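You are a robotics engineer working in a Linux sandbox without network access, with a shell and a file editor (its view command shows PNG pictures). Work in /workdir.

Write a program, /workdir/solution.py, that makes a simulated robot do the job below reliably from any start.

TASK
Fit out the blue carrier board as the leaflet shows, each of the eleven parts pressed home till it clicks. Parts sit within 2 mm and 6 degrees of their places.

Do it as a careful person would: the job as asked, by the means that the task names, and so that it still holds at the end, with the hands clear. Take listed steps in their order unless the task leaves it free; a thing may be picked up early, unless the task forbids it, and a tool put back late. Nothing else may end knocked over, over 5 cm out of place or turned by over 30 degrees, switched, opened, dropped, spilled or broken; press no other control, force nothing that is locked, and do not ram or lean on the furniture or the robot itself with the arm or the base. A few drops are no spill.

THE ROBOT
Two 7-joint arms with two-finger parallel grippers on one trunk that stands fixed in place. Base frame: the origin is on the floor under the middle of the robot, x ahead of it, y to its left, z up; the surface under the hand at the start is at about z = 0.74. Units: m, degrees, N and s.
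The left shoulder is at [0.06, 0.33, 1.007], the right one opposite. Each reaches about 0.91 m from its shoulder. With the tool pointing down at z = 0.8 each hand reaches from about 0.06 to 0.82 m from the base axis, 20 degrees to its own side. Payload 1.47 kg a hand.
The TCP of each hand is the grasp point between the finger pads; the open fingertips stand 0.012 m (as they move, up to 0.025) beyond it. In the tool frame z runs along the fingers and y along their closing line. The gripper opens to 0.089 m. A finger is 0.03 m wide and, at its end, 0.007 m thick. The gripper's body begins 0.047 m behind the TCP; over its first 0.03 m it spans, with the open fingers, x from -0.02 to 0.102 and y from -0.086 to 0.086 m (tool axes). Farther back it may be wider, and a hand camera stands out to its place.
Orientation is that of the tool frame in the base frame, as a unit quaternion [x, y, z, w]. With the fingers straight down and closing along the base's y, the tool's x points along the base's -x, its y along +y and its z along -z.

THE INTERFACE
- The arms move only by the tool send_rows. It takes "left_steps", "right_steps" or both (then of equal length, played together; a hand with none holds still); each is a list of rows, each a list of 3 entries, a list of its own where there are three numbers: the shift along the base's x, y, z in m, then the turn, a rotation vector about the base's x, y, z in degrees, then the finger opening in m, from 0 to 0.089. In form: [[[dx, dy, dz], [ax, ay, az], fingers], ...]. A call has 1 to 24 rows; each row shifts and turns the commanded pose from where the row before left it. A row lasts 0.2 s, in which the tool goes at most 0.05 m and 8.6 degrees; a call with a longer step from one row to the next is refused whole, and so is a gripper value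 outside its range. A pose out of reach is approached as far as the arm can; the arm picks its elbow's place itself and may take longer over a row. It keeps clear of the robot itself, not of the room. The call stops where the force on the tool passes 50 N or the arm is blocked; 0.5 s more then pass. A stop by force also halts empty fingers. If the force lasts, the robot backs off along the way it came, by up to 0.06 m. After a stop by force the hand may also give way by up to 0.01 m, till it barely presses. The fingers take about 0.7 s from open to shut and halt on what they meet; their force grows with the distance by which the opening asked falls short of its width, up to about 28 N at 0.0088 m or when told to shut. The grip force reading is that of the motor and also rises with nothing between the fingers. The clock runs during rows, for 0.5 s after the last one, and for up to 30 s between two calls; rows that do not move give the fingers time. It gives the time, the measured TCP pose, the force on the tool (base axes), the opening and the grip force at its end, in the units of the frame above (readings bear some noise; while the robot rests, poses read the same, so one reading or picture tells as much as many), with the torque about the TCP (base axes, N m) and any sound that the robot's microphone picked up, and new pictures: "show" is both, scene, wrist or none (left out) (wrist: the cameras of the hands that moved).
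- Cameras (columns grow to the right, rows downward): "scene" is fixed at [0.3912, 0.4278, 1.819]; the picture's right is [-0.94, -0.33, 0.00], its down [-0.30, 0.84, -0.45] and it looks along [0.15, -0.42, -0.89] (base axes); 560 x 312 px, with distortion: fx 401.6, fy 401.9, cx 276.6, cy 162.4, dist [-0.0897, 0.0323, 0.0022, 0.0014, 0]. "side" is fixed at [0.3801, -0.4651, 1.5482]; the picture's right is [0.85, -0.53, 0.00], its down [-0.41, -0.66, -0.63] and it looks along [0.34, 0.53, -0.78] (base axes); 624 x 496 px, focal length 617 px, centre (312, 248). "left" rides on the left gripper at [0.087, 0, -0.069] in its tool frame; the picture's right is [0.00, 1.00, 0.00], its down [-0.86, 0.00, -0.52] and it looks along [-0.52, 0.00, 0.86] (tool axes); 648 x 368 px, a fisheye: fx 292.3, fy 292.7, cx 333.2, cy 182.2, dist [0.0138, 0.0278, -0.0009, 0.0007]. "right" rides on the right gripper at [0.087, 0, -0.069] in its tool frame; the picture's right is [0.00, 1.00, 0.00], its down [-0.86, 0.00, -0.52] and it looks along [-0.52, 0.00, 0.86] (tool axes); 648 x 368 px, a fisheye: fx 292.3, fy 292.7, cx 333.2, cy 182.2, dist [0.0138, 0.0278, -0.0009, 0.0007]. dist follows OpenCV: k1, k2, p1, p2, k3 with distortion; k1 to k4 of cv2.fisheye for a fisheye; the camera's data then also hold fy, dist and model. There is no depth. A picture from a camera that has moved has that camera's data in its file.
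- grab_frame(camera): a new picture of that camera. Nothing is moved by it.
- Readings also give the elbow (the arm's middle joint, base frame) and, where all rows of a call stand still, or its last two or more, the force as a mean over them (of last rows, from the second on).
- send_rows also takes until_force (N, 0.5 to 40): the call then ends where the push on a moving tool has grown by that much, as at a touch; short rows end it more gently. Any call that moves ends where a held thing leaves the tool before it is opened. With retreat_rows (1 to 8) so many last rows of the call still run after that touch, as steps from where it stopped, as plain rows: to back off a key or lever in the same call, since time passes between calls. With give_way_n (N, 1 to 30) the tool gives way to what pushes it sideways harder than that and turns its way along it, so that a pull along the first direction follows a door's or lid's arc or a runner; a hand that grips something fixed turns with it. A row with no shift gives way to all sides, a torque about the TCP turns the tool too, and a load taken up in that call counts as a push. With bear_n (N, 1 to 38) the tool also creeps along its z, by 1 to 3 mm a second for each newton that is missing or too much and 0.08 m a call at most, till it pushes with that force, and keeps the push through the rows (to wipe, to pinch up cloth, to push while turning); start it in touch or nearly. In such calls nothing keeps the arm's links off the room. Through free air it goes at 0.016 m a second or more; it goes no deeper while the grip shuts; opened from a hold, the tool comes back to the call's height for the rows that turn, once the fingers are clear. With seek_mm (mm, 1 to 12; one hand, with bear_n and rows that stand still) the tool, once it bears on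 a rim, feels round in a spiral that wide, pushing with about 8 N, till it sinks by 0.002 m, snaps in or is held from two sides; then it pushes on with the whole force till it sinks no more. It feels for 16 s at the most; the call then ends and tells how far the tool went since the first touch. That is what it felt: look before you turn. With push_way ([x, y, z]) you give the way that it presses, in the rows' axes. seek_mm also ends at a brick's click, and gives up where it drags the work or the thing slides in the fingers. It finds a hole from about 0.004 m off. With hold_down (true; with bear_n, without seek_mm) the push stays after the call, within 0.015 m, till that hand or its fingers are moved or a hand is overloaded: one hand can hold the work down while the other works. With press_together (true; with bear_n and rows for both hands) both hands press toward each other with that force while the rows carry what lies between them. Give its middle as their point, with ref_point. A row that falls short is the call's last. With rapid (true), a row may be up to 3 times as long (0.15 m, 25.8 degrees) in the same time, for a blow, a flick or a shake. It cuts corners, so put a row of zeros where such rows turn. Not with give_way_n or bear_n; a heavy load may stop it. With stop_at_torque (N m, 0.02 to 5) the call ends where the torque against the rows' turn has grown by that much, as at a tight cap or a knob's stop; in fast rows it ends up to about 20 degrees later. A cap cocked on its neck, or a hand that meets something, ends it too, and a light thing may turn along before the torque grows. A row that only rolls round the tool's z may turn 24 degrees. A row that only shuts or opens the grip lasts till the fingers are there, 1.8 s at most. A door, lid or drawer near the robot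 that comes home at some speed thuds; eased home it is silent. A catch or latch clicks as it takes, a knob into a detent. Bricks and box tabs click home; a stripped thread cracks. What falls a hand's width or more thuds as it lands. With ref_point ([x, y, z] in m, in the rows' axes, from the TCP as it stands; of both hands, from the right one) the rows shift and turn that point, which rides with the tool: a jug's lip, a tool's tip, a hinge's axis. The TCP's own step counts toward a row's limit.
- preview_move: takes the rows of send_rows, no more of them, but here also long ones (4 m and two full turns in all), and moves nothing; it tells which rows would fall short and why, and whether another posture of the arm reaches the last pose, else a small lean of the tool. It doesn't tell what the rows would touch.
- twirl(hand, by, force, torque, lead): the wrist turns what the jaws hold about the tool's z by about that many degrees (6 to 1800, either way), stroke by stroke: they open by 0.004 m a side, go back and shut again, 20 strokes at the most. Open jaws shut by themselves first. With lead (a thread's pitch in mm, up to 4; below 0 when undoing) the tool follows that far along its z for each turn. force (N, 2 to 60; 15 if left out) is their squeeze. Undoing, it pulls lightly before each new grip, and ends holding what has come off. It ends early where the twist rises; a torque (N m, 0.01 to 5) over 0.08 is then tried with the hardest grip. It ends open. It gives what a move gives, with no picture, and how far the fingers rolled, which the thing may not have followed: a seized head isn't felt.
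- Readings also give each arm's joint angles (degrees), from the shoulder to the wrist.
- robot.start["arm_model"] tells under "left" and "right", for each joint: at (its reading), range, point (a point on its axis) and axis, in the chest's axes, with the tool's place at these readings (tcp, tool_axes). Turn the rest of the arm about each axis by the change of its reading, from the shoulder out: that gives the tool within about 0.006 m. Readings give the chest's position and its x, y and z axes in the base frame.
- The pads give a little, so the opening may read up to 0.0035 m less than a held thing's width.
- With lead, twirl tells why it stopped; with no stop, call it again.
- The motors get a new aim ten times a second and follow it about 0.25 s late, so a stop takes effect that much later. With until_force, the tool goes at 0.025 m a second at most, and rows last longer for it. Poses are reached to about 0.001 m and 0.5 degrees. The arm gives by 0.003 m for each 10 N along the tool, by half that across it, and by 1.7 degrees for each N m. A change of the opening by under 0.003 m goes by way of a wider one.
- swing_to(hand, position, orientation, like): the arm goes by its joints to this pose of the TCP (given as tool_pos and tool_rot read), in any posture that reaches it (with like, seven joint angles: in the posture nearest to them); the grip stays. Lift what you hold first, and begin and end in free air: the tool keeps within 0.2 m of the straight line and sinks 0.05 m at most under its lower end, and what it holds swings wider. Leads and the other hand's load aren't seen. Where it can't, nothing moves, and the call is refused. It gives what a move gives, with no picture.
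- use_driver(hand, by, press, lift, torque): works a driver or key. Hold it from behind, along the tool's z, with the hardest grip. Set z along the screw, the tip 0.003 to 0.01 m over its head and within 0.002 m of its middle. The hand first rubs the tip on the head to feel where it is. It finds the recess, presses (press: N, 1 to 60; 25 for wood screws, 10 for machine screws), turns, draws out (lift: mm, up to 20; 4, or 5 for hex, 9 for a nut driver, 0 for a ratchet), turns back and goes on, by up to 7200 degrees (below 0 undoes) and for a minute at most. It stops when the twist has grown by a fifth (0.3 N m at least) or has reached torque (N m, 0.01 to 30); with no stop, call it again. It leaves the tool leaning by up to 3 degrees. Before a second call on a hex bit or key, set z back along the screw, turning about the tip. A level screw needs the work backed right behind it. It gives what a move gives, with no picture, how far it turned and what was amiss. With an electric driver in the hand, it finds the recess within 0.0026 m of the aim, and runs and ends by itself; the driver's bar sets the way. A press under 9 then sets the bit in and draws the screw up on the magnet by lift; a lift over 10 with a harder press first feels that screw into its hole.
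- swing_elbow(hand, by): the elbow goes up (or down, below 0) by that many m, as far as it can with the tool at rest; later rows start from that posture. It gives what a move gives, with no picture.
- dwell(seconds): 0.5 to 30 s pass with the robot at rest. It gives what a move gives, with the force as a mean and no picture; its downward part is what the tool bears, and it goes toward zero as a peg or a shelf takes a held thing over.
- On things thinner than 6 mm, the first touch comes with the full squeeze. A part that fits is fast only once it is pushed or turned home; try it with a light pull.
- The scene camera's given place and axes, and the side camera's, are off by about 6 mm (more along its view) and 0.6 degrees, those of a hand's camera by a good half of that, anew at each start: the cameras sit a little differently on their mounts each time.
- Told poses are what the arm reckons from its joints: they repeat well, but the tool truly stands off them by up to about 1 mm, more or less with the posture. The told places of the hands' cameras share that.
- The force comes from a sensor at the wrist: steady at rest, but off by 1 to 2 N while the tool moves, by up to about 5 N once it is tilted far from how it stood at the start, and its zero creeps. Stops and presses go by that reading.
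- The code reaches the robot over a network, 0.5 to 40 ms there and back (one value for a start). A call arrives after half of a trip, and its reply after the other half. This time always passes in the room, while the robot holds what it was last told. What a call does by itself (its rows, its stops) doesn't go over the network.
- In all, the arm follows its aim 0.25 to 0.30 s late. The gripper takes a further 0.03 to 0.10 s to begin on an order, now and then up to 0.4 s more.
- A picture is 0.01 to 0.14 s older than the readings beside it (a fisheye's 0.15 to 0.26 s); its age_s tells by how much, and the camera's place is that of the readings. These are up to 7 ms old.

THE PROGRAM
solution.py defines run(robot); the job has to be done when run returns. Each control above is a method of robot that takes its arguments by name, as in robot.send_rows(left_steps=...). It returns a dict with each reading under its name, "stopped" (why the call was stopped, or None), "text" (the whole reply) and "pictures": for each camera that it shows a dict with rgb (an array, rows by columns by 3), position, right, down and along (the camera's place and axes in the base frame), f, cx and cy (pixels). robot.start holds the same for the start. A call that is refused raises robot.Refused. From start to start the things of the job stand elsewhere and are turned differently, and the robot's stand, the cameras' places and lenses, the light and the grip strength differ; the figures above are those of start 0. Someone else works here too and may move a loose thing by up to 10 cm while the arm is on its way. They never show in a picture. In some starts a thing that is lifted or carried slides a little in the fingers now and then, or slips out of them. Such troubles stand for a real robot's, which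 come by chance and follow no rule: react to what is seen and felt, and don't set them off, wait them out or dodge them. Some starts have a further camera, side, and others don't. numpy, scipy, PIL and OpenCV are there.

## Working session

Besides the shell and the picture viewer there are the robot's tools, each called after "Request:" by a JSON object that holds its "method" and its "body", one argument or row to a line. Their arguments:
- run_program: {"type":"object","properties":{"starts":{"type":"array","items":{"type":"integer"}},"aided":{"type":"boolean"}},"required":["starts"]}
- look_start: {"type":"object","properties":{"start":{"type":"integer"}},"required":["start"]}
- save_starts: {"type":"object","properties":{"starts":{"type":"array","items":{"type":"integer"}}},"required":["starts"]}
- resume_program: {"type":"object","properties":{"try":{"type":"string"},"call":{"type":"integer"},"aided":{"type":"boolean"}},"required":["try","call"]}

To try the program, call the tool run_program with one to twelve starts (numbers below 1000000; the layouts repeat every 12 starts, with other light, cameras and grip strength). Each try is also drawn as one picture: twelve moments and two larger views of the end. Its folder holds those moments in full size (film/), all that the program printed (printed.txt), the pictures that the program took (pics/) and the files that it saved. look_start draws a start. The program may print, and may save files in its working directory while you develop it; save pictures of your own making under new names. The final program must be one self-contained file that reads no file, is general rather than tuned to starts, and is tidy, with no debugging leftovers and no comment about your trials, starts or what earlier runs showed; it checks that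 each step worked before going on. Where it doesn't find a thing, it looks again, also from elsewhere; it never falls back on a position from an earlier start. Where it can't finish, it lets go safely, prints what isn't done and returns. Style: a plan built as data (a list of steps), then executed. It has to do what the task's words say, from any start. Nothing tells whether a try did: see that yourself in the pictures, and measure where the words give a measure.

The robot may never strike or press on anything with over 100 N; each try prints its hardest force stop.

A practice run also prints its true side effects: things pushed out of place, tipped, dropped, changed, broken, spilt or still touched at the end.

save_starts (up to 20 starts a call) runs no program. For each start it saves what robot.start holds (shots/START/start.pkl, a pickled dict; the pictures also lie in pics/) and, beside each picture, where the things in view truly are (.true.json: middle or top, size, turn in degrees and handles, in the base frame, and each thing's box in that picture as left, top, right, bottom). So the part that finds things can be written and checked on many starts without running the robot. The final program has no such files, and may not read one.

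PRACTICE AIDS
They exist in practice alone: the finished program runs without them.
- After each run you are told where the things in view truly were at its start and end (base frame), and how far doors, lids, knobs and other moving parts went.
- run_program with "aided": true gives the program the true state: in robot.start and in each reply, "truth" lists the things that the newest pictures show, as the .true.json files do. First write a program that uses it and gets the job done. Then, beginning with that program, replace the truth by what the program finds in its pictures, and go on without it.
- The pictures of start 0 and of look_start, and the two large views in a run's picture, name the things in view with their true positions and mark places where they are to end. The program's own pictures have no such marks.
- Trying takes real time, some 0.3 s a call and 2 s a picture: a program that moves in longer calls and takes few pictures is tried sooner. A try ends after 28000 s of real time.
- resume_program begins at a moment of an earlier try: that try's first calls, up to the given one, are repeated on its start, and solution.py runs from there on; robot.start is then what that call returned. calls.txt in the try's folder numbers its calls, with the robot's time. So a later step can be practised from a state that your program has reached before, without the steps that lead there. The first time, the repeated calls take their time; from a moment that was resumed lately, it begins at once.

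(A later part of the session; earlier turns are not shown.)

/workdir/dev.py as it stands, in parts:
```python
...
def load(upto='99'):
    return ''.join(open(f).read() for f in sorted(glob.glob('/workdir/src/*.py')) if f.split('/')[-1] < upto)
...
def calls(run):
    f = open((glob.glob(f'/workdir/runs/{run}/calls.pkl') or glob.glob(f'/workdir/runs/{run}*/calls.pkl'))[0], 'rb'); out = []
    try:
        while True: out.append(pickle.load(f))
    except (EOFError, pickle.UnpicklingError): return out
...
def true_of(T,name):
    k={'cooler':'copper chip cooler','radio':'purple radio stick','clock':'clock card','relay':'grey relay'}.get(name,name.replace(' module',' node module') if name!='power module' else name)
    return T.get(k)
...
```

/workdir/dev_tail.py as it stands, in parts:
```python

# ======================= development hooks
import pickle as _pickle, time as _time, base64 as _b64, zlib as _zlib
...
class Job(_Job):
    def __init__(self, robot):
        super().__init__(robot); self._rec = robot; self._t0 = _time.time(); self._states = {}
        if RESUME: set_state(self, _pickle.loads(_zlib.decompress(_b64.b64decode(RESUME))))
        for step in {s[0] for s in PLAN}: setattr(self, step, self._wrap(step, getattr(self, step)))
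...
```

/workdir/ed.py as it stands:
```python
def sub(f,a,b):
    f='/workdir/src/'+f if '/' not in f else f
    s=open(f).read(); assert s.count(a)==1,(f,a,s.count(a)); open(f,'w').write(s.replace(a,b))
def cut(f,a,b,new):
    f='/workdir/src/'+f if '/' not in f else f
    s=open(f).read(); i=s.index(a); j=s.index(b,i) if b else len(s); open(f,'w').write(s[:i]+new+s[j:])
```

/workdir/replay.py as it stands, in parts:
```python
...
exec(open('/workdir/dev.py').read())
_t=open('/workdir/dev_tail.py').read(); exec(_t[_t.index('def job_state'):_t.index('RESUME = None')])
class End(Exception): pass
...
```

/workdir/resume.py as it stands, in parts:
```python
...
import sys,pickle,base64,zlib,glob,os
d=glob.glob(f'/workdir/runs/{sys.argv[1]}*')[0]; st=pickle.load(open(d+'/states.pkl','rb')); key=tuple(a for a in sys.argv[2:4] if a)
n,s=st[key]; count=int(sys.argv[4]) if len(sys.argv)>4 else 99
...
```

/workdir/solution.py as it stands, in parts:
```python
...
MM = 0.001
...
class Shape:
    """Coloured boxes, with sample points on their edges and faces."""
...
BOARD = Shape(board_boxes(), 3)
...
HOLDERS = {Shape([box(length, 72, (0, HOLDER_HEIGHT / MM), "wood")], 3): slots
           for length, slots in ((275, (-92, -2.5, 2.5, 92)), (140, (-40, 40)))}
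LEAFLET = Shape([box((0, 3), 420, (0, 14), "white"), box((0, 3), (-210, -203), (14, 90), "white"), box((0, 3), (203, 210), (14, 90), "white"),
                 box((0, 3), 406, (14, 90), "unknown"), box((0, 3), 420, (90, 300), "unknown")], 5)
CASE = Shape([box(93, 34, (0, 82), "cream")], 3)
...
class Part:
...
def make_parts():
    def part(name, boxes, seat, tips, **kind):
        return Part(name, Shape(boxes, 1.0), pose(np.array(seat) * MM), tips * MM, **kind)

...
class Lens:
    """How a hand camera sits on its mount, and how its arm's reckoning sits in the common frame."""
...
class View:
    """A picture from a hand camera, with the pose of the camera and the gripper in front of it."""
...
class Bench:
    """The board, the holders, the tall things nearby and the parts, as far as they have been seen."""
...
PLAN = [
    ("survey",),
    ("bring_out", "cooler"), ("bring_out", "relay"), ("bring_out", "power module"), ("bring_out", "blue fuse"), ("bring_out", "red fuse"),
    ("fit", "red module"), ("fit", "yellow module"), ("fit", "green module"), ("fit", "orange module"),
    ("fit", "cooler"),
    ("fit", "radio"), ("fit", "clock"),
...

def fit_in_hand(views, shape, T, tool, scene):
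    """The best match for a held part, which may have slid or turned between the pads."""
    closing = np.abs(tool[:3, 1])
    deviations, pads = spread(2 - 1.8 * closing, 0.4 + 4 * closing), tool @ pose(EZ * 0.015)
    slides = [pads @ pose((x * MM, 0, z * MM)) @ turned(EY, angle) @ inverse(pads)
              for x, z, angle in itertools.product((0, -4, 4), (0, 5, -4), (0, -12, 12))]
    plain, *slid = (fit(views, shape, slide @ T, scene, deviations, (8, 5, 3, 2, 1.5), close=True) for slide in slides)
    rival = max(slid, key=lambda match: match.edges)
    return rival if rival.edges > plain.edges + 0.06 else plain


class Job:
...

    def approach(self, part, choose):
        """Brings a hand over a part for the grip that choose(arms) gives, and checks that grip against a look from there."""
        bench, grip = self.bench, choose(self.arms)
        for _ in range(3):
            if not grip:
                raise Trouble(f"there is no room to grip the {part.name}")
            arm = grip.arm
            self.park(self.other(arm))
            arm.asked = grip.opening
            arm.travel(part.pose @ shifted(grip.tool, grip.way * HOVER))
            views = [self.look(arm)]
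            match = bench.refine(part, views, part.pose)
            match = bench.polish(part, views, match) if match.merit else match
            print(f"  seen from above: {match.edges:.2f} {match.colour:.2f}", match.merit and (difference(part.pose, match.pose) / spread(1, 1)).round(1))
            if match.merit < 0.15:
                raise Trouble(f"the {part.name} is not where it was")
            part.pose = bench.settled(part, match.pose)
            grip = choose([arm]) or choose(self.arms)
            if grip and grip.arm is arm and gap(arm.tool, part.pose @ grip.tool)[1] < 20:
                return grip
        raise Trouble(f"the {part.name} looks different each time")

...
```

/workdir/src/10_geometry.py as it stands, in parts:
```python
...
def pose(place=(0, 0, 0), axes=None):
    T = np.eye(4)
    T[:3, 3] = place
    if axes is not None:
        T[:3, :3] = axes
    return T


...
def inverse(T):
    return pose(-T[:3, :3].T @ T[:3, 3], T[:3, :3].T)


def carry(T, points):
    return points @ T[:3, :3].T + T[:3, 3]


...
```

```bash
cd /workdir; grep -v '^     \[' runs/016_start0/printed.txt | cut -c1-200 | head -90; echo =========; grep -v '^     \[' runs/016_start5/printed.txt | cut -c1-200 | head -150
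```

```text
survey
  [call 0 t 0 real 0]
red module: 0.55 [0.7604 0.1509 0.7537]
yellow module: 0.53 [0.665  0.1916 0.7537]
green module: 0.44 [0.76   0.1929 0.7537]
orange module: 0.52 [0.6657 0.1494 0.7537]
cooler: 0.48 [0.4548 0.0996 0.7397]
radio: 0.33 [ 0.7159 -0.1813  0.7537]
clock: 0.38 [ 0.7172 -0.1394  0.7537]
relay: 0.25 [ 0.8716 -0.192   0.7467]
power module: 0.40 [ 0.7881 -0.0488  0.7462]
blue fuse: 0.52 [0.4779 0.0318 0.7427]
red fuse: 0.50 [ 0.4856 -0.1448  0.7427]
bring_out cooler
  [call 39 t 52 real 118]
bring_out relay
  [call 39 t 52 real 119]
bring_out power module
  [call 39 t 52 real 120]
  seen from above: 0.69 0.78 [-0.1  0.  -0.  -3.9  2.4  0.1]
  right grip put_down 1.9 play 7 [ 0.2  0.1 -0.2  0.   0.   0.2]
  width 42.0 0.0 [0.  0.  0.5]
the fingers did not close on the power module
power module: 0.00 None
power module: 0.43 [0.7854 0.0418 0.7462]
  seen from above: 0.73 0.70 [ 0.2 -0.3 -0.  -4.1  0.1 -0.3]
  left grip put_down 2.4 play 7 [-1.1 -0.3  0.1 -0.1  0.2 -0.1]
  width 37.0 36.7 [2.7 0.6 0.5]
bring_out blue fuse
  [call 100 t 179 real 243]
bring_out red fuse
  [call 100 t 179 real 244]
fit red module
  [call 100 t 179 real 244]
  seen from above: 0.71 0.64 [-0.2  0.   0.   0.2  0.   0.3]
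  left grip press_home 0.6 play 7 [-0.3  0.3 -0.5  0.2 -0.1  0.1]
  width 8.0 8.5 [0.8 0.5 0.3]
  aim: board 0.59 [ 0.3 -0.1  0.4 -0.1 -0.   0. ] part 0.52 0.34 [-0.9  0.1  0.8 -0.   1.3  0. ]
  red module seated: 0.71 0.60 [-0.   0.1  0.7 -0.2  0.1  0.1]
fit yellow module
  [call 130 t 214 real 282]
  seen from above: 0.59 0.58 [ 0.   0.2 -0.   0.1 -0.2 -0.2]
  left grip press_home 0.6 play 7 [-0.4  0.7  0.1 -0.   0.   0.3]
  width 8.0 8.5 [0.7 0.2 0.1]
  aim: board 0.55 [ 0.  -0.1  0.4 -0.  -0.  -0. ] part 0.53 0.31 [-0.9  0.1  0.8 -0.1  1.6 -0. ]
  yellow module seated: 0.74 0.45 [ 0.   0.1 -0.7 -0.4 -0.  -0.1]
fit green module
  [call 158 t 247 real 325]
  seen from above: 0.71 0.47 [ 0.1  0.2 -0.   0.1 -0.2  0.2]
  left grip press_home 0.7 play 7 [ 0.6  0.6  0.5 -0.1  0.1  0.2]
  width 8.0 8.5 [0.3 0.4 0. ]
  aim: board 0.54 [-0.  -0.2  0.3  0.  -0.  -0.1] part 0.52 0.32 [-1.1  0.   0.9 -0.2  1.6 -0.1]
  green module seated: 0.65 0.54 [ 0.   0.1 -0.4 -0.1 -0.5  0.2]
fit orange module
  [call 187 t 282 real 372]
  seen from above: 0.64 0.62 [ 0.3  0.5 -0.  -0.3 -0.2  0.1]
  left grip press_home 1.0 play 7 [ 0.4  1.8  0.9 -0.2  0.1 -0. ]
  width 8.0 8.5 [1.3 0.3 0.3]
  aim: board 0.48 [ 0.3  0.   0.2  0.  -0.  -0.1] part 0.46 0.33 [-2.7  0.  -1.4 -0.1  0.6 -0. ]
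  face on: 0.57 0.48 [ 0.5  0.   0.1 -0.1 -0.3 -0. ]
  aim: board 0.48 [ 0.2  0.2  0.2  0.  -0.  -0.1] part 0.47 0.36 [-2.1  0.  -5.7 -0.  -1.1 -0. ]
  orange module seated: 0.59 0.52 [ 0.1 -0.  -1.1  0.3 -0.6  0.1]
fit cooler
  [call 228 t 335 real 445]
  seen from above: 0.83 0.96 [-0.2  0.2 -0.1 -1.  -0.2 -0. ]
  right grip press_home 0.5 play 7 [-0.1 -0.4  0.2  0.1  0.2 -0. ]
  width 30.0 29.9 [ 0.2  0.1 -0.3]
  aim: board 0.60 [-0.1  0.1  0.4 -0.1 -0.   0. ] part 0.67 0.34 [ 3.8  0.1 -0.2 -0.   0.6  0. ]
  face on: 0.63 0.85 [-0.3 -0.  -4.7  0.1  0.5 -0.1]
  aim: board 0.62 [-0.1  0.1  0.5 -0.1 -0.  -0. ] part 0.69 0.47 [-0.   0.1  0.1 -0.1  0.   0. ]
  cooler seated: 0.68 0.76 [-0.  -0.   0.4  0.   0.3 -0.1]
fit radio
  [call 269 t 392 real 523]
  seen from above: 0.79 0.53 [-0.5 -0.8  0.  -1.  -0.1 -0.2]
  right grip press_home 0.4 play 7 [-0.8 -0.6  0.3 -0.1  0.1  0.2]
  width 7.7 8.2 [ 0.2  0.2 -0.3]
  aim: board 0.71 [-0.4  0.3  0.   0.1 -0.  -0.1] part 0.50 0.11 [-3.9  0.2 -4.8 -0.3 -1.1  0.1]
  face on: 0.58 0.25 [-0.2  0.   1.6 -0.  -0.2  0. ]
  aim: board 0.69 [-0.2  0.2  0.3  0.1 -0.  -0. ] part 0.44 0.11 [ 0.2  0.1 -0.2 -0.1  4.8  0.1]
  radio seated: 0.72 0.65 [-0.1 -0.2  0.8  0.2 -0.8 -0. ]
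fit clock
  [call 307 t 439 real 593]
  seen from above: 0.73 0.20 [ 0.3 -0.6 -0.  -0.7  0.1  0. ]
  right grip press_home 0.4 play 7 [-0.8 -0.4  0.6  0.1  0.1 -0.1]
  width 6.8 7.1 [ 0.3 -0.2 -0.2]
  aim: board 0.68 [ 0.   0.1  0.3  0.  -0.  -0. ] part 0.58 0.22 [-0.8 -0.1  0.6  0.3  0.4  0.1]
  clock seated: 0.55 0.43 [ 0.  -0.  -0.5 -0.3  0.5  0.2]
fit relay
  [call 333 t 469 real 636]
  seen from above: 0.43 0.78 [ -2.5   2.   -0.2  -4.8   2.9 179.6]
=========
survey
  [call 0 t 0 real 0]
red module: 0.48 [0.7165 0.0536 0.7531]
yellow module: 0.42 [0.6217 0.0955 0.7531]
green module: 0.40 [0.7166 0.0955 0.7531]
orange module: 0.47 [0.6216 0.0535 0.7531]
cooler: 0.54 [ 0.4325 -0.0566  0.7391]
radio: 0.31 [ 0.6709 -0.2744  0.7531]
clock: 0.27 [ 0.6681 -0.2323  0.7531]
relay: 0.40 [ 0.3522 -0.0225  0.7469]
power module: 0.30 [0.5849 0.0117 0.745 ]
blue fuse: 0.53 [ 0.7417 -0.0794  0.7421]
red fuse: 0.35 [ 0.3916 -0.2545  0.7421]
bring_out cooler
  [call 50 t 56 real 117]
bring_out relay
  [call 50 t 56 real 117]
bring_out power module
  [call 50 t 56 real 117]
bring_out blue fuse
  [call 50 t 56 real 118]
  seen from above: 0.60 0.81 [-0.4 -0.4 -0.1  0.3  1.2 -0.4]
  right grip put_down 1.5 play 7 [ 0.2 -0.7 -0.1  0.1 -0.1 -0. ]
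  width 19.2 19.2 [-0.3  0.   0.2]
bring_out red fuse
  [call 65 t 112 real 162]
fit red module
  [call 65 t 112 real 162]
  seen from above: 0.67 0.66 [-0.2  0.4  0.   0.3 -0.1  0.1]
  left grip press_home 0.6 play 7 [-0.3  0.2  0.1  0.1  0.2 -0.2]
  width 8.0 8.5 [0.4 0.1 0. ]
  aim: board 0.61 [ 0.1  0.2  0.3 -0.  -0.  -0. ] part 0.47 0.29 [ 1.5 -0.  -1.3 -0.   0.4 -0. ]
  red module seated: 0.74 0.79 [ 0.   0.1 -0.1  0.2  0.   0.1]
fit yellow module
  [call 92 t 146 real 204]
  seen from above: 0.65 0.69 [ 0.8  0.2 -0.  -0.  -0.5 -0.6]
  right grip press_home 0.5 play 7 [0.2 0.3 0.3 0.  0.  0.3]
  width 8.0 8.5 [-0.2  0.2 -0.2]
  aim: board 0.54 [ 0.1 -0.1  0.4 -0.  -0.1 -0. ] part 0.54 0.30 [-0.   0.   0.2  0.1  1.7  0.1]
  yellow module seated: 0.78 0.66 [-0.  -0.1  0.3 -0.1 -0.1 -0.2]
fit green module
  [call 118 t 180 real 249]
  seen from above: 0.72 0.52 [ 0.1  0.3 -0.  -0.  -0.3 -0.2]
  left grip press_home 1.0 play 7 [-0.4 -0.2 -0.1  0.2  0.1 -0.2]
  width 8.0 8.5 [ 0.  -0.3  0.2]
  aim: board 0.50 [ 0.4  0.3  0.3 -0.  -0.  -0. ] part 0.38 0.38 [ 0.3 -0.  -0.2  0.2 -0.4  0.3]
  green module seated: 0.57 0.52 [-0.1 -0.   1.3  0.2 -1.   0. ]
fit orange module
  [call 148 t 218 real 293]
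  seen from above: 0.71 0.66 [ 0.1  0.5 -0.   0.1  0.1  0. ]
  right grip press_home 0.4 play 7 [-0.1 -0.3 -0.1  0.   0.   0. ]
  width 8.0 8.5 [-0.4  0.4 -0.1]
  aim: board 0.49 [ 0.1  0.2  0.1  0.  -0.  -0. ] part 0.54 0.37 [-0.2  0.   0.4  0.   1.2  0. ]
  orange module seated: 0.77 0.70 [-0.1 -0.   1.4 -0.  -0.  -0.1]
fit cooler
  [call 178 t 256 real 339]
  seen from above: 0.06 0.04 [ 0.5 -0.3 -0.1  0.2 -0.3  0.3]
the cooler is not where it was
cooler: 0.40 [ 0.3626 -0.1279  0.7391]
  seen from above: 0.78 0.82 [ 0.5 -0.2 -0.1  0.1  0.6  0.5]
  seen from above: 0.78 0.91 [-0.6 -0.4 -0.1 -0.3  0.  -0.2]
  seen from above: 0.77 0.72 [ 0.   0.3  0.  -0.2  0.5  0.2]
  left grip press_home 0.5 play 7 [-0.1  0.5  0.2  0.1  0.1  0.2]
  width 30.0 30.0 [0.3 0.3 0.2]
  aim: board 0.65 [-0.   0.3  0.7 -0.  -0.   0. ] part 0.61 0.25 [ 0.2  0.1 -0.2 -0.   0.3  0.1]
  cooler seated: 0.63 0.53 [ 0.  -0.  -0.  -0.   0.2  0. ]
fit radio
  [call 234 t 335 real 428]
  seen from above: 0.79 0.47 [-0.8 -0.  -0.  -0.5  0.7  1.1]
  right grip press_home 0.4 play 7 [ 0.1  0.1  0.4 -0.2 -0.1 -0.3]
  width 7.7 8.0 [ 0.1 -0.1 -0.3]
  aim: board 0.70 [-0.4 -0.  -0.   0.1 -0.  -0. ] part 0.38 0.18 [-2.2  0.1 -4.   0.3 13.9  0.1]
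  face on: 0.57 0.25 [ 0.8  0.   2.3  0.  -0.2  0. ]
  aim: board 0.70 [-0.3 -0.1  0.1  0.1 -0.  -0. ] part 0.40 0.16 [-0.8  0.  -5.1  0.1 12.7  0. ]
  radio seated: 0.70 0.67 [-0.1 -0.2  1.6 -0.1  0.4 -0. ]
fit clock
  [call 275 t 386 real 498]
  seen from above: 0.59 0.31 [ 0.1 -0.   0.  -0.8  0.1 -0.1]
  right grip press_home 0.4 play 7 [ 0.9 -0.5 -0.6  0.1 -0.2  0.2]
  width 6.8 7.3 [-0.2  0.  -0.2]
the clock slipped in the fingers
clock: 0.32 [ 0.5396 -0.1092  0.7717]
  seen from above: 0.59 0.33 [ 2.2 -0.4  0.5  0.5 -0.   0.1]
  left grip press_home 0.4 play 7 [ 0.3  0.4 -0.5 -0.1 -0.1 -0.1]
  width 6.8 7.3 [0.4 0.1 0.1]
  aim: board 0.54 [ 0.  -0.1  0.6  0.   0.   0. ] part 0.57 0.22 [-0.9 -0.3 -0.8  0.2 -1.8 -0. ]
  clock seated: 0.56 0.34 [ 0.   0.   0.3 -0.5 -0.2 -0. ]
fit relay
  [call 327 t 456 real 592]
  seen from above: 0.55 0.85 [ 0.   0.1 -0.  -0.3 -1.4 -1.6]
  left grip hand_over 0.9 play 7 [ 0.1 -0.1 -0.1 -0.1 -0.1  0.1]
  width 22.6 23.2 [0.6 0.  0.7]
  in the giving hand: 0.59 0.35 [ 0.   1.2 -3.2 -3.  -0.1  0.1]
  right grip press_home 0.5 play 7 [ 0.2  0.1  0.1  0.2  0.  -0.1]
  width 15.6 15.5 [ 0.1 -0.6 -0.2]
  face on: 0.64 0.39 [-0.4  0.   1.4 -0.1 -0.1  0. ]
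  aim: board 0.64 [-0.5 -0.   0.3 -0.  -0.  -0. ] part 0.64 0.24 [ 2.3  0.1  1.2 -0.   0.3  0.2]
  face on: 0.63 0.38 [ 0.7 -0.  -0.6 -0.1 -0.  -0.1]
  aim: board 0.64 [-0.1  0.1  0.2 -0.  -0.   0. ] part 0.56 0.25 [ 0.2  0.2 -0.   0.1  0.3  0.2]
  relay seated: 0.67 0.62 [-0.   0.   0.3  0.2  0.4 -0.2]
fit power module
  [call 389 t 534 real 711]
  seen from above: 0.61 0.74 [-0.5 -0.  -0.   0.8 -0.4 -0.4]
  left grip put_down 0.8 play 7 [ 0.5  0.7  0.  -0.3 -0.1 -0. ]
  width 42.0 42.5 [ 0.4  0.  -0.3]
  seen from above: 0.56 0.38 [ 1.8  0.8  0.3  0.5  0.2 -0.1]
  left grip hand_over 0.5 play 7 [ 0.5  0.2 -0.1 -0.  -0.2  0.2]
  width 42.0 42.0 [0.6 0.  0.6]
  in the giving hand: 0.43 0.40 [ 0.2 -3.8 -7.8 -4.9  0.1 -0.4]
  right grip press_home 0.4 play 7 [ 0.3  0.3 -0.   0.  -0.2  0.1]
  width 11.5 12.7 [-0.3  0.1 -0.2]
  face on: 0.52 0.36 [-0.5 -0.  -2.3  0.  -0.3  0.1]
  aim: board 0.60 [-0.3  0.1  0.3 -0.1 -0.   0. ] part 0.40 0.13 [ 0.5 -0.2 -0.9  0.1 -0.2 -0.3]
  power module seated: 0.40 0.44 [ 0.  -0.  -0.8  0.2 -0.   0.2]
fit blue fuse
  [call 455 t 632 real 852]
  seen from above: 0.66 0.71 [ 0.9 -0.3 -0.1 -0.  -0.2  0.3]
  right grip hand_over 2.0 play 7 [ 0.1 -0.7 -0.  -0.1 -0.1 -0. ]
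  width 18.3 18.5 [ 0.1  0.  -0.5]
  in the giving hand: 0.51 0.40 [ 0.1  4.3  3.2 -1.8  0.1 -0.1]
  left grip press_home 1.3 play 7 [-0.5  0.6 -0.3  0.   0.1  0.2]
  width 6.0 6.0 [-0.1 -4.9  0.5]
  face on: 0.64 0.68 [ 0.5 -0.2 -7.4  0.   0.1  0.5]
  aim: board 0.60 [-0.3 -0.   0.2  0.1 -0.  -0. ] part 0.66 0.08 [-9.9  0.4 -2.6  0.1 13.7  0.2]
  face on: 0.64 0.73 [-0.8 -0.   2.6 -0.  -0.7 -0. ]
  aim: board 0.60 [-0.4  0.   0.4  0.1 -0.  -0. ] part 0.56 0.04 [-0.5  0.3  0.9  0.  -0.1  0.1]
the blue fuse slipped in the fingers
blue fuse: 0.39 [ 0.4949 -0.1489  0.7733]
  seen from above: 0.41 0.89 [  -0.6   -0.7    0.   -23.4  -13.  -176.7]
  right grip press_home 0.6 play 7 [ 1.1 -0.2  0.3 -0.1  0.1 -0.1]
  width 6.0 6.5 [ 0.   0.8 -0.4]
  aim: board 0.67 [-0.2  0.  -0.   0.1 -0.  -0. ] part 0.35 0.04 [ 0.6  0.3 -0.1  0.1 -0.9  0.2]
  blue fuse seated: 0.53 0.79 [-0.   0.2  0.8  0.2 -0.1  0.2]
fit red fuse
  [call 554 t 763 real 1041]
  seen from above: 0.73 0.72 [-0.2 -0.5 -0.1  0.1  0.4 -1.2]
  left grip hand_over 2.0 play 7 [-0.5  0.   0.2 -0.1 -0.1  0.1]
  width 18.3 18.5 [0.2 0.2 0.2]
REFUSED swing_to it found no way there; nothing moved
REFUSED swing_to it found no way there; nothing moved
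the left arm finds no way to [0.4  0.02 0.9 ]
REFUSED swing_to it found no way there; nothing moved
REFUSED swing_to it found no way there; nothing moved
the left arm finds no way to [0.4  0.02 0.9 ]
red fuse: 0.42 [0.3886 0.0051 0.7421]
  seen from above: 0.67 0.58 [-0.6  0.3  0.1 -3.3 -4.6 -1.3]
  left grip hand_over 2.0 play 7 [-0.3  0.4 -0.2 -0.1  0.1 -0. ]
  width 18.3 18.5 [0.2 0.2 1.2]
  in the giving hand: 0.54 0.15 [-0.1 -3.3  2.1  1.6 -0.1 -0.1]
  right grip press_home 0.8 play 7 [-1.7 -0.5  0.8 -0.   0.1  0. ]
```

View /workdir/runs/016_start0/film.png

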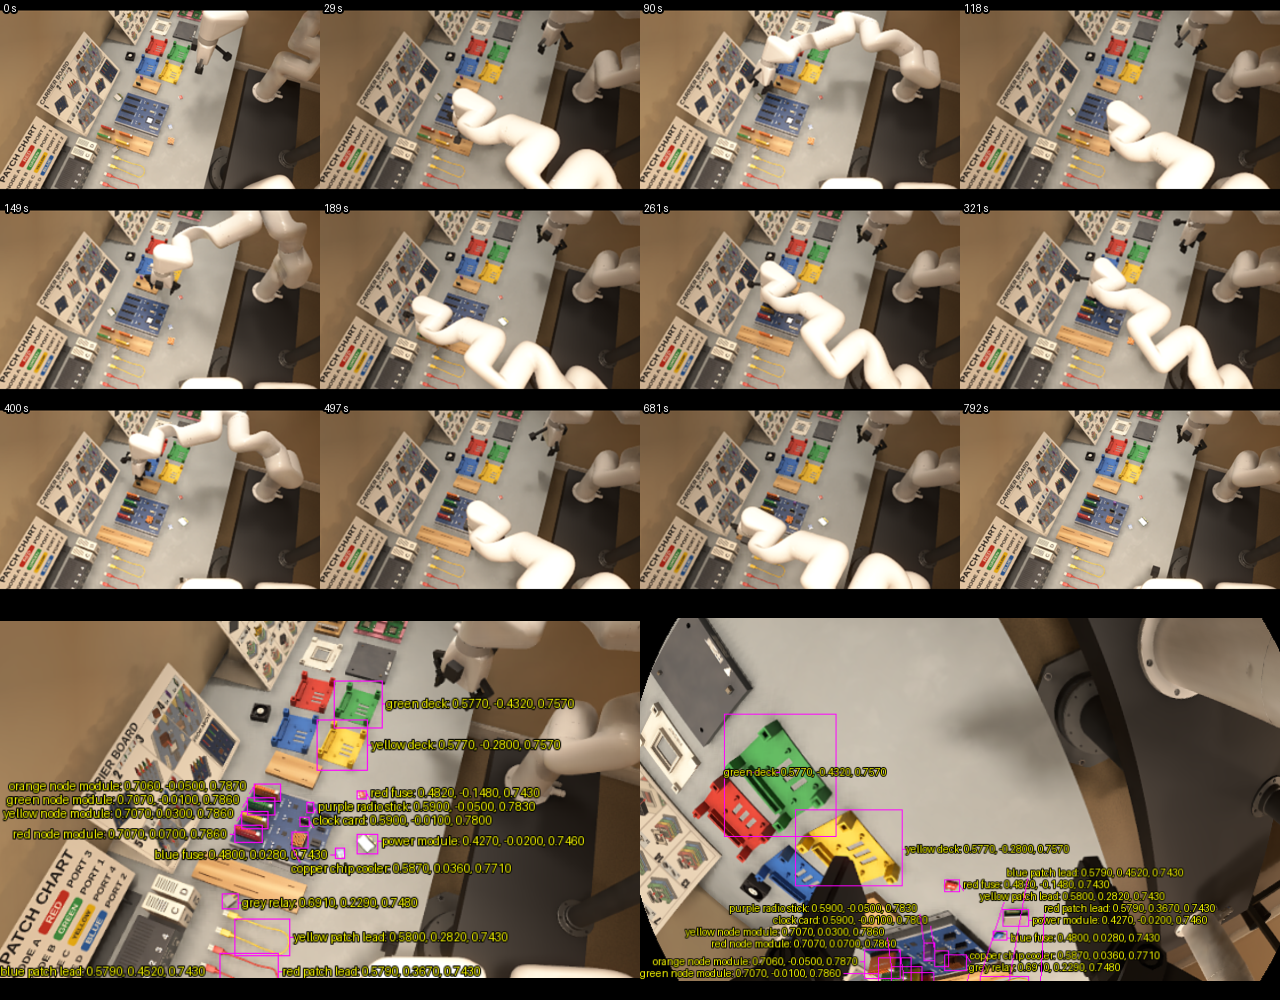

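```bash
cd /workdir && cat > rec.py <<'E'


# ----- recording of fits and searches (dev)
import pickle as _pk, sys as _sys
_PARTS = {}
def _name(shape):
    if shape is BOARD: return 'BOARD'
    if shape is LEAFLET: return 'LEAFLET'
    if shape is CASE: return 'CASE'
    if shape in HOLDERS: return ('HOLDER', list(HOLDERS).index(shape))
    return _PARTS.get(id(shape)) or ('BOXES', shape.low, shape.high)
def _scene(scene): return [(_name(s), T) for s, T in scene]
def _view(v): return dict(n=v.n, side=v.side, opening=v.opening, mount=v.lens.mount, frame=v.lens.frame, offset=v.offset, others=_scene(v.others))
def hook(job, count, out):
    f = open(out, 'wb'); _PARTS.update({id(p.shape): p.name for p in job.bench.parts.values()})
    def put(**k): _pk.dump(dict(k, n=count(), board=job.bench.board, table=job.bench.table, bench=_scene(job.bench.scene())), f); f.flush()
    for arm in job.arms:
        def look(arm=arm, plain=arm.look):
            v = plain(); v.n, v.side = count(), arm.side
            return v
        arm.look = look
    plain_fit = globals().setdefault('_plain_fit_in_hand', fit_in_hand)
    def in_hand(views, shape, T, tool, scene, *a, **k):
        m = plain_fit(views, shape, T, tool, scene, *a, **k)
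        put(kind=_sys._getframe(1).f_code.co_name, part=_name(shape), views=[_view(v) for v in views], T=T, tool=tool, scene=_scene(scene), got=m.pose, edges=m.edges)
        return m
    globals()['fit_in_hand'] = in_hand
    b = job.bench
    def find(part, views, chart, *a, plain=b.find, **k):
        m = plain(part, views, chart, *a, **k)
        put(kind='find', part=part.name, views=[_view(v) for v in views], chart=(chart.low, chart.size, chart.cell), got=m.pose, edges=m.edges, colour=m.colour, last=part.last)
        return m
    b.find = find
    def refine(part, views, T, *a, plain=b.refine, **k):
        m = plain(part, views, T, *a, **k); by = _sys._getframe(1).f_code.co_name
        if by in ('approach', 'confirm'): put(kind=by, part=part.name, views=[_view(v) for v in views], T=T, got=m.pose, edges=m.edges, colour=m.colour)
        return m
    b.refine = refine
E
python3 - <<'E'
exec(open('/workdir/ed.py').read())
sub('/workdir/dev_tail.py',"self._states = {}\n","self._states = {}; hook(self, lambda: robot.n, 'fits.pkl')\n")
s=open('/workdir/dev_tail.py').read(); open('/workdir/dev_tail.py','w').write(open('/workdir/rec.py').read()+s)
E
cat > redo.py <<'E'
"""redo.py RUN: replays a run with its own solution.py and writes fits.pkl"""
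import sys,glob,pickle
d=glob.glob(f'/workdir/runs/{sys.argv[1]}*')[0]; src=open(d+'/solution.py').read()
exec(src[:src.index('# ======================= development hooks')]); exec(open('/workdir/rec.py').read())
f=open(d+'/calls.pkl','rb'); C=[]
try:
    while True: C.append(pickle.load(f))
except EOFError: pass
class R:
    class Refused(Exception): pass
    start=C[0][2]; k=0; n=0
    def __getattr__(s,name):
        def call(**kw):
            s.k+=1; assert C[s.k][0]==name,(s.k,name)
            if isinstance(C[s.k][2],str): raise s.Refused(C[s.k][2])
            s.n+=1; return C[s.k][2]
        return call
r=R(); job=Job(r); hook(job,lambda:r.n,d+'/fits.pkl')
for step,*what in PLAN: getattr(job,step)(*what)
E
cat >> dev.py <<'E'
PARTS=make_parts()
class Run:
    def __init__(s,run):
        s.dir=glob.glob(f'/workdir/runs/{run}*')[0]; s.all=calls(run); s.C=[c for c in s.all if isinstance(c[2],dict)]; s.F=[]
        try:
            f=open(s.dir+'/fits.pkl','rb')
            while True: s.F.append(pickle.load(f))
        except (EOFError,FileNotFoundError,pickle.UnpicklingError): pass
    def shape(s,n,parts=None):
        if isinstance(n,str): return {'BOARD':BOARD,'LEAFLET':LEAFLET,'CASE':CASE}.get(n) or (parts or PARTS)[n].shape
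        return list(HOLDERS)[n[1]] if n[0]=='HOLDER' else Shape([(a/MM,b/MM,'unknown') for a,b in zip(n[1],n[2])],0)
    def scene(s,L,parts=None): return [(s.shape(n,parts),T) for n,T in L]
    def view(s,d):
        v=View(s.C[d['n']][2]['pictures'][d['side']],d['opening'],Lens(d['mount'],d['frame'])); v.offset=d['offset']; v.others=s.scene(d['others']); v.n=d['n']; v.side=d['side']; return v
    def views(s,f): return [s.view(d) for d in f['views']]
    def bench(s,f):
        b=Bench(); b.board,b.table=f['board'],f['table']
        for n,T in f['bench'][1:]:
            if n in('LEAFLET','CASE'): b.tall.append((s.shape(n),T))
            elif isinstance(n,str): b.parts[n].pose=T
            else: b.holders[s.shape(n)]=T
        return b
    def true(s,n,part,back=0):
        for c in s.C[n::-1][:back+1]:
            t=true_of({t['name']:t for t in c[2].get('truth',[])},part)
            if t: return t
E
(python3 redo.py 016_start0 > /tmp/r0.txt 2>&1 &); python3 redo.py 016_start5 > /tmp/r5.txt 2>&1; tail -3 /tmp/r0.txt /tmp/r5.txt
```

```text
tail: option used in invalid context -- 3
```

```bash
cd /workdir && tail -n 3 /tmp/r5.txt; tail -n 3 /tmp/r0.txt; cat > t_hand.py <<'E'
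exec(open('/workdir/dev.py').read())
for run in sys.argv[1:]:
    R=Run(run)
    for i,f in enumerate(R.F):
        if f['kind'] in ('aim','measure','hand_over'):
            t=R.true(f['n'],f['part'],8); S=PARTS[f['part']].shape
            if t: print(i,f['n'],f['kind'][:4],f['part'],f"e{f['edges']:.2f}",'prior',((carry(f['T'],S.middle)-t['centre'])*1000).round(1),'got',((carry(f['got'],S.middle)-t['centre'])*1000).round(1),'tilt',t['tilt'],round(np.degrees(np.arccos(f['T'][2,2].clip(-1,1))),1),round(np.degrees(np.arccos(f['got'][2,2].clip(-1,1))),1))
E
python3 t_hand.py 016_start0 016_start5
```

```text
    s.k+=1; assert C[s.k][0]==name,(s.k,name)
                   ^^^^^^^^^^^^^^^
AssertionError: (206, 'send_rows')
16 113 aim red module e0.52 prior [-0.4  0.4 -0.5] got [-0.9  0.5  0.3] tilt 0 0.4 1.7
13 79 aim red module e0.47 prior [-0.8  0.5  5.9] got [0.8 0.5 4.6] tilt 1 0.4 0.8
16 105 aim yellow module e0.54 prior [-0.2  0.6  6.3] got [0.3 0.6 6.5] tilt 0 0.4 1.9
19 131 aim green module e0.38 prior [-1.   0.2 -1. ] got [-0.8  0.1 -1.2] tilt 0 0.4 0.8
22 162 aim orange module e0.54 prior [-0.5 -0.   0.2] got [-0.4 -0.   0.6] tilt 0 0.4 1.5
```

```bash
cd /workdir && cat > t_slide.py <<'E'
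exec(open('/workdir/dev.py').read())
R=Run(sys.argv[1]); last=None; names=list(PARTS)
for n,c in enumerate(R.C):
    r=c[2]
    if 'left_tool_pos' in r:
        last=r
        if r['stopped'] and 'changed by as much' not in r['stopped']: print(n,'STOP',r['stopped'][:150])
    if c[0]=='grab_frame':
        T={t['name']:t for t in r.get('truth',[])}
        for side in('left','right'):
            if last[side+'_grasp_force']>10:
                tool=pose(last[side+'_tool_pos'],Rotation.from_quat(last[side+'_tool_rot']).as_matrix())
                for nm in names:
                    t=true_of(T,nm)
                    if t and np.linalg.norm(tool[:3,3]-t['centre'])<0.06 and t['centre'][2]>0.785 and abs(carry(inverse(tool),np.array(t['centre']))[1])<0.004:
                        print(n,c[1]['camera'],'holder',side,nm,(carry(inverse(tool),np.array(t['centre']))*1000).round(1),'tilt',t['tilt'],'lean',round(np.degrees(np.arccos(-tool[2,2])),1),'w',last[side+'_grip_width'],last[side+'_grasp_force'])
E
python3 t_slide.py 016_start5; python3 t_slide.py 016_start0
```

```text
79 left holder left red module [ 0.6  0.3 30. ] tilt 1 lean 0.3 w 0.0085 27.9
105 right holder right yellow module [-0.9  0.1 31.2] tilt 0 lean 0.3 w 0.0085 27.6
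131 left holder left green module [-4.7 -0.1 28.9] tilt 0 lean 15.9 w 0.0085 27.8
162 right holder right orange module [-0.4 -0.5 24.5] tilt 0 lean 0.3 w 0.0085 28.4
222 left holder left cooler [ 0.  -0.1 24. ] tilt 0 lean 0.1 w 0.03 28.0
248 right holder right radio [-0.6 -0.3 27.2] tilt 0 lean 0.3 w 0.008 28.1
254 left holder right radio [-0.5 -0.3 27.1] tilt 0 lean 0.2 w 0.008 28.2
260 right holder right radio [-0.1  0.3 27.6] tilt 0 lean 0.2 w 0.008 27.9
287 STOP stopped in row 3 (right hand): the held thing left the tool; the commanded pose is now the measured one
313 left holder left clock [ 2.2  0.3 25.9] tilt 0 lean 0.1 w 0.0073 28.2
342 left holder left relay [-12.8   0.4  18.1] tilt 1 lean 90.0 w 0.0227 27.9
346 right holder left relay [-12.8   0.5  18.1] tilt 1 lean 90.0 w 0.0227 28.5
354 left holder right relay [-0.4 -0.6 31. ] tilt 1 lean 2.7 w 0.0155 28.1
360 right holder right relay [-0.3 -0.8 31.2] tilt 2 lean 0.5 w 0.0155 27.5
366 left holder right relay [-1.  -0.5 31.5] tilt 2 lean 0.4 w 0.0155 28.1
372 right holder right relay [-0.7 -0.3 31.8] tilt 2 lean 0.4 w 0.0155 27.8
420 left holder left power module [10.2 -0.1 22.1] tilt 0 lean 90.0 w 0.042 27.7
424 right holder left power module [10.2 -0.1 22.1] tilt 0 lean 90.0 w 0.042 28.0
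432 left holder right power module [ 1.4  0.1 30.8] tilt 2 lean 4.4 w 0.0125 28.2
439 right holder right power module [ 0.3 -0.3 30.9] tilt 1 lean 0.3 w 0.012 27.4
470 right holder right blue fuse [-15.    0.7  22.9] tilt 2 lean 90.0 w 0.0185 28.2
473 left holder right blue fuse [-15.    0.7  23.2] tilt 2 lean 90.0 w 0.0185 27.4
481 right holder left blue fuse [-4.5  0.2 34.9] tilt 0 lean 8.4 w 0.006 27.1
487 left holder left blue fuse [-3.7 -0.4 34.5] tilt 2 lean 8.1 w 0.006 26.9
493 right holder left blue fuse [-4.4 -0.4 34.4] tilt 2 lean 8.1 w 0.006 26.8
499 left holder left blue fuse [-4.3 -0.2 34.6] tilt 2 lean 8.7 w 0.006 27.6
510 STOP stopped in row 3 (left hand): the held thing left the tool; the commanded pose is now the measured one
538 right holder right blue fuse [-0.7 -0.6 28.4] tilt 2 lean 0.3 w 0.006 27.3
604 left holder left red fuse [-13.1   0.6  22.4] tilt 2 lean 90.1 w 0.0185 27.9
607 right holder left red fuse [-13.    0.6  22.4] tilt 2 lean 90.2 w 0.0185 28.4
620 left holder left red fuse [-12.7  -0.3  21.9] tilt 3 lean 90.2 w 0.0185 27.4
623 right holder left red fuse [-12.7  -0.3  22.9] tilt 3 lean 90.2 w 0.0185 27.4
631 left holder right red fuse [ 0.5 -0.6 32.9] tilt 0 lean 2.3 w 0.006 27.4
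640 right holder right red fuse [ 0.1 -1.  32.7] tilt 6 lean 5.6 w 0.006 27.3
647 left holder right red fuse [-0.2 -0.2 32.5] tilt 6 lean 5.6 w 0.006 27.2
654 right holder right red fuse [-0.3 -1.1 33.3] tilt 3 lean 2.1 w 0.006 26.7
705 left holder left clock [ 7.4  0.  25.6] tilt 1 lean 0.2 w 0.0073 27.7
711 right holder left clock [ 6.5 -0.5 26. ] tilt 1 lean 0.3 w 0.0073 27.7
717 left holder left clock [ 6.2  0.2 34.9] tilt 1 lean 1.0 w 0.0073 28.4
113 left holder left red module [-3.3  0.4 25.9] tilt 0 lean 7.9 w 0.0085 27.9
141 left holder left yellow module [-3.3  0.7 26. ] tilt 0 lean 7.9 w 0.0085 28.3
169 left holder left green module [-1.7  0.3 29.1] tilt 0 lean 7.6 w 0.0085 28.2
198 left holder left orange module [-6.   0.1 27.8] tilt 0 lean 16.1 w 0.0085 27.3
205 right holder left orange module [-5.6 -0.2 27.1] tilt 0 lean 15.9 w 0.0085 28.0
212 left holder left orange module [-6.9  0.6 31.6] tilt 2 lean 15.5 w 0.0085 28.2
250 left holder right cooler [-0.6  0.1 29.3] tilt 0 lean 0.3 w 0.0299 27.9
256 right holder right cooler [-0.6  0.3 29.8] tilt 0 lean 0.4 w 0.0299 27.9
280 right holder right radio [ 0.8  0.6 27.9] tilt 1 lean 0.3 w 0.0082 28.6
286 left holder right radio [ 0.1 -0.2 27.8] tilt 0 lean 0.3 w 0.0082 27.9
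292 right holder right radio [ 0.1  0.4 27.7] tilt 0 lean 0.3 w 0.0082 28.2
318 right holder right clock [-0.4  0.6 25.6] tilt 0 lean 0.1 w 0.0071 27.5
```

```bash
cd /workdir && grep -n -A14 "^fit red module" runs/016_start5/printed.txt | cut -c1-150; grep -A16 "^fit clock" runs/016_start5/printed.txt | cut -c1-150;  grep -A60 "^fit blue fuse" runs/016_start5/printed.txt | cut -c1-150; python3 - <<'E'
exec(open('/workdir/dev.py').read())
R=Run('016_start5')
for i,c in enumerate(R.all):
    if isinstance(c[2],str):
        last=next(x[2] for x in R.all[i::-1] if isinstance(x[2],dict) and 'left_tool_pos' in x[2]); s=c[1]['hand']; o='left' if s=='right' else 'right'
        print(i,s,last[s+'_tool_pos'],last[s+'_joint angles'],'->',np.round(c[1]['position'],3),np.round(c[1]['like']),'other',last[o+'_tool_pos'])
R=Run('016_start0'); p=None
for n,c in enumerate(R.C):
    t=R.true(n,'relay')
    if t and (t['centre'],t['yaw'])!=p: p=(t['centre'],t['yaw']); print(n,t)
E
```

```text
27:fit red module
28-  [call 65 t 112 real 162]
29-  seen from above: 0.67 0.66 [-0.2  0.4  0.   0.3 -0.1  0.1]
30-  left grip press_home 0.6 play 7 [-0.3  0.2  0.1  0.1  0.2 -0.2]
31-  width 8.0 8.5 [0.4 0.1 0. ]
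32-  aim: board 0.61 [ 0.1  0.2  0.3 -0.  -0.  -0. ] part 0.47 0.29 [ 1.5 -0.  -1.3 -0.   0.4 -0. ]
33-     [0.1 0.  1.9] [ 0.5  0.  12.1 -0.1 -0.2  0.1] [] 8.5
34-     [ 0.1 -0.4  5.4] [ 0.5  0.1 11.7 -0.2 -0.4  0.1] [] 8.5
35-     [-1.1 -0.1  8.8] [ 0.3 -0.3 11.6  0.1 -0.2  0.1] [] 8.5
36-     [ 1.4 -0.3  9.9] [-0.2  0.  10.1 -0.  -0.3  0.1] [] 8.5
37-     [ 1.  -1.1 10.4] [-0.2  0.1  6.8 -0.2 -0.1  0.1] ['heard: snap'] 8.5
38-  red module seated: 0.74 0.79 [ 0.   0.1 -0.1  0.2  0.   0.1]
39-fit yellow module
40-  [call 92 t 146 real 204]
41-  seen from above: 0.65 0.69 [ 0.8  0.2 -0.  -0.  -0.5 -0.6]
fit clock
  [call 275 t 386 real 498]
  seen from above: 0.59 0.31 [ 0.1 -0.   0.  -0.8  0.1 -0.1]
  right grip press_home 0.4 play 7 [ 0.9 -0.5 -0.6  0.1 -0.2  0.2]
  width 6.8 7.3 [-0.2  0.  -0.2]
the clock slipped in the fingers
clock: 0.32 [ 0.5396 -0.1092  0.7717]
  seen from above: 0.59 0.33 [ 2.2 -0.4  0.5  0.5 -0.   0.1]
  left grip press_home 0.4 play 7 [ 0.3  0.4 -0.5 -0.1 -0.1 -0.1]
  width 6.8 7.3 [0.4 0.1 0.1]
  aim: board 0.54 [ 0.  -0.1  0.6  0.   0.   0. ] part 0.57 0.22 [-0.9 -0.3 -0.8  0.2 -1.8 -0. ]
     [ 1.9 -0.6  2.7] [ 0.6 -0.6  6.1 -0.1 -0.4  0.3] [] 7.3
     [ 1.4 -0.3  6.1] [ 1.2  0.   5.4 -0.3 -0.5  0.2] [] 7.3
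     [ 2.6 -1.1  8.6] [ 1.3  0.1  4.9 -0.1 -0.4  0.2] [] 7.3
     [ 2.9 -1.3  7. ] [ 1.8  0.1  2.3 -0.1 -0.4  0.2] ['heard: snap'] 7.3
  clock seated: 0.56 0.34 [ 0.   0.   0.3 -0.5 -0.2 -0. ]
fit relay
fit blue fuse
  [call 455 t 632 real 852]
  seen from above: 0.66 0.71 [ 0.9 -0.3 -0.1 -0.  -0.2  0.3]
  right grip hand_over 2.0 play 7 [ 0.1 -0.7 -0.  -0.1 -0.1 -0. ]
  width 18.3 18.5 [ 0.1  0.  -0.5]
  in the giving hand: 0.51 0.40 [ 0.1  4.3  3.2 -1.8  0.1 -0.1]
  left grip press_home 1.3 play 7 [-0.5  0.6 -0.3  0.   0.1  0.2]
  width 6.0 6.0 [-0.1 -4.9  0.5]
  face on: 0.64 0.68 [ 0.5 -0.2 -7.4  0.   0.1  0.5]
  aim: board 0.60 [-0.3 -0.   0.2  0.1 -0.  -0. ] part 0.66 0.08 [-9.9  0.4 -2.6  0.1 13.7  0.2]
  face on: 0.64 0.73 [-0.8 -0.   2.6 -0.  -0.7 -0. ]
  aim: board 0.60 [-0.4  0.   0.4  0.1 -0.  -0. ] part 0.56 0.04 [-0.5  0.3  0.9  0.  -0.1  0.1]
     [-0.2  0.2  2.5] [-0.1 -0.2  5.4  0.  -0.  -0. ] [] 6.0
     [ 0.6 -0.6  4.5] [ 0.1  0.1  4.5 -0.  -0.1 -0. ] [] 6.0
     [ 0.9 -0.7  6.9] [ 0.6 -0.1  4.  -0.1  0.1  0.1] [] 6.0
the blue fuse slipped in the fingers
blue fuse: 0.39 [ 0.4949 -0.1489  0.7733]
  seen from above: 0.41 0.89 [  -0.6   -0.7    0.   -23.4  -13.  -176.7]
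  right grip press_home 0.6 play 7 [ 1.1 -0.2  0.3 -0.1  0.1 -0.1]
  width 6.0 6.5 [ 0.   0.8 -0.4]
  aim: board 0.67 [-0.2  0.  -0.   0.1 -0.  -0. ] part 0.35 0.04 [ 0.6  0.3 -0.1  0.1 -0.9  0.2]
     [ 0.1 -3.   2.1] [ 0.  -0.3  7.  -0.3 -0.   0. ] [] 6.0
     [ 0.4 -1.9  4.2] [-0.2 -0.5  6.1 -0.  -0.4  0. ] [] 6.0
     [ 1.3 -0.9  5.8] [-0.2 -0.5  5.8 -0.  -0.   0. ] [] 6.0
     [ 0.9 -0.6  8.7] [-0.1 -0.5  4.8  0.1 -0.   0. ] [] 6.0
     [ 1.2  0.3 10. ] [-0.4 -0.6  4.1  0.2 -0.3  0.1] [] 6.0
     [-0.3 -0.2 13.1] [-0.1 -0.4  3.4  0.1  0.2  0.1] [] 6.0
     [ 1.   0.9 12. ] [-0.5 -0.6  0.6  0.1  0.1  0.1] ['heard: snap'] 6.0
  blue fuse seated: 0.53 0.79 [-0.   0.2  0.8  0.2 -0.1  0.2]
fit red fuse
  [call 554 t 763 real 1041]
  seen from above: 0.73 0.72 [-0.2 -0.5 -0.1  0.1  0.4 -1.2]
  left grip hand_over 2.0 play 7 [-0.5  0.   0.2 -0.1 -0.1  0.1]
  width 18.3 18.5 [0.2 0.2 0.2]
REFUSED swing_to it found no way there; nothing moved
REFUSED swing_to it found no way there; nothing moved
the left arm finds no way to [0.4  0.02 0.9 ]
REFUSED swing_to it found no way there; nothing moved
REFUSED swing_to it found no way there; nothing moved
the left arm finds no way to [0.4  0.02 0.9 ]
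red fuse: 0.42 [0.3886 0.0051 0.7421]
  seen from above: 0.67 0.58 [-0.6  0.3  0.1 -3.3 -4.6 -1.3]
  left grip hand_over 2.0 play 7 [-0.3  0.4 -0.2 -0.1  0.1 -0. ]
  width 18.3 18.5 [0.2 0.2 1.2]
  in the giving hand: 0.54 0.15 [-0.1 -3.3  2.1  1.6 -0.1 -0.1]
  right grip press_home 0.8 play 7 [-1.7 -0.5  0.8 -0.   0.1  0. ]
  width 6.0 0.0 [-0.5  0.1  0.5]
the fingers did not close on the red fuse
  in the giving hand: 0.57 0.17 [-0.1 -3.3  2.1  2.2 -0.  -0.1]
  right grip press_home 0.7 play 7 [-0.4 -1.2  0.1  0.  -0.1 -0.1]
  width 6.0 6.5 [-0.5  6.4  0.3]
  face on: 0.40 0.38 [ 0.8  0.   0.9 -0.  -5.9  0. ]
REFUSED swing_to it found no way there; nothing moved
  aim: board 0.61 [-0.2 -0.   0.3 -0.  -0.   0. ] part 0.55 0.08 [  2.7   0.5  -5.5  -0.3 -12.2   0.1]
  face on: 0.57 0.70 [ 1.7 -0.  -4.7 -0.1 -7.9  0. ]
  aim: board 0.66 [-0.3  0.1  0.3 -0.  -0.   0. ] part 0.65 0.08 [-2.8  0.5 -4.7 -0.3 -2.   0.1]
     [ 0.6 -1.3  2.5] [ 0.2 -0.2  7.1  0.  -0.2 -0.1] [] 6.0
     [0.1 0.  4.5] [ 0.1 -0.2  6.6  0.1 -0.2  0. ] [] 6.0
     [0.4 0.  7.1] [-0.  -0.1  5.6 -0.1 -0.2  0.1] [] 6.0
     [-0.2 -0.7  9. ] [ 0.5 -0.3  5.2 -0.1  0.1  0.1] [] 6.0
     [ 1.9  0.1 11.2] [ 0.1 -0.1  4.3  0.1 -0.2  0. ] [] 6.0
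566 left [0.3805, -0.2583, 0.902] [55.7, 45.2, 9.7, 62.6, -7.2, 72.6, -92.7] -> [0.4   0.025 0.977] [-32.   4.  43. 147.  98.  82.  30.] other [0.332, -0.3616, 0.979]
569 left [0.3305, 0.3596, 0.9796] [-11.1, -41.2, 3.8, 149.7, 2.9, 71.5, 20.8] -> [0.4   0.025 0.977] [-32.   4.  43. 147.  98.  82.  30.] other [0.3318, -0.3615, 0.979]
572 left [0.3305, 0.3596, 0.9796] [-11.0, -41.2, 3.8, 149.7, 2.9, 71.4, 20.7] -> [0.4   0.025 0.977] [-32.   4.  43. 147.  98.  82.  30.] other [0.3318, -0.3615, 0.9791]
575 left [0.3305, 0.3596, 0.9796] [-11.0, -41.2, 3.8, 149.7, 2.9, 71.5, 20.7] -> [0.4   0.025 0.977] [-32.   4.  43. 147.  98.  82.  30.] other [0.3318, -0.3615, 0.9791]
638 left [0.3995, 0.1657, 0.9769] [-40.4, 3.9, 25.3, 145.6, 76.1, 96.4, 30.6] -> [0.331 0.36  0.979] [-11. -41.   4. 150.   3.  72.  21.] other [0.4007, -0.0046, 0.9459]
0 {'name': 'grey relay', 'centre': [0.691, 0.225, 0.748], 'size': [0.016, 0.023, 0.033], 'yaw': 64.0, 'tilt': 90, 'foot_top_z': [0.74, 0.756]}
194 {'name': 'grey relay', 'centre': [0.691, 0.229, 0.748], 'size': [0.016, 0.023, 0.033], 'yaw': 141.0, 'tilt': 90, 'foot_top_z': [0.74, 0.756]}
```

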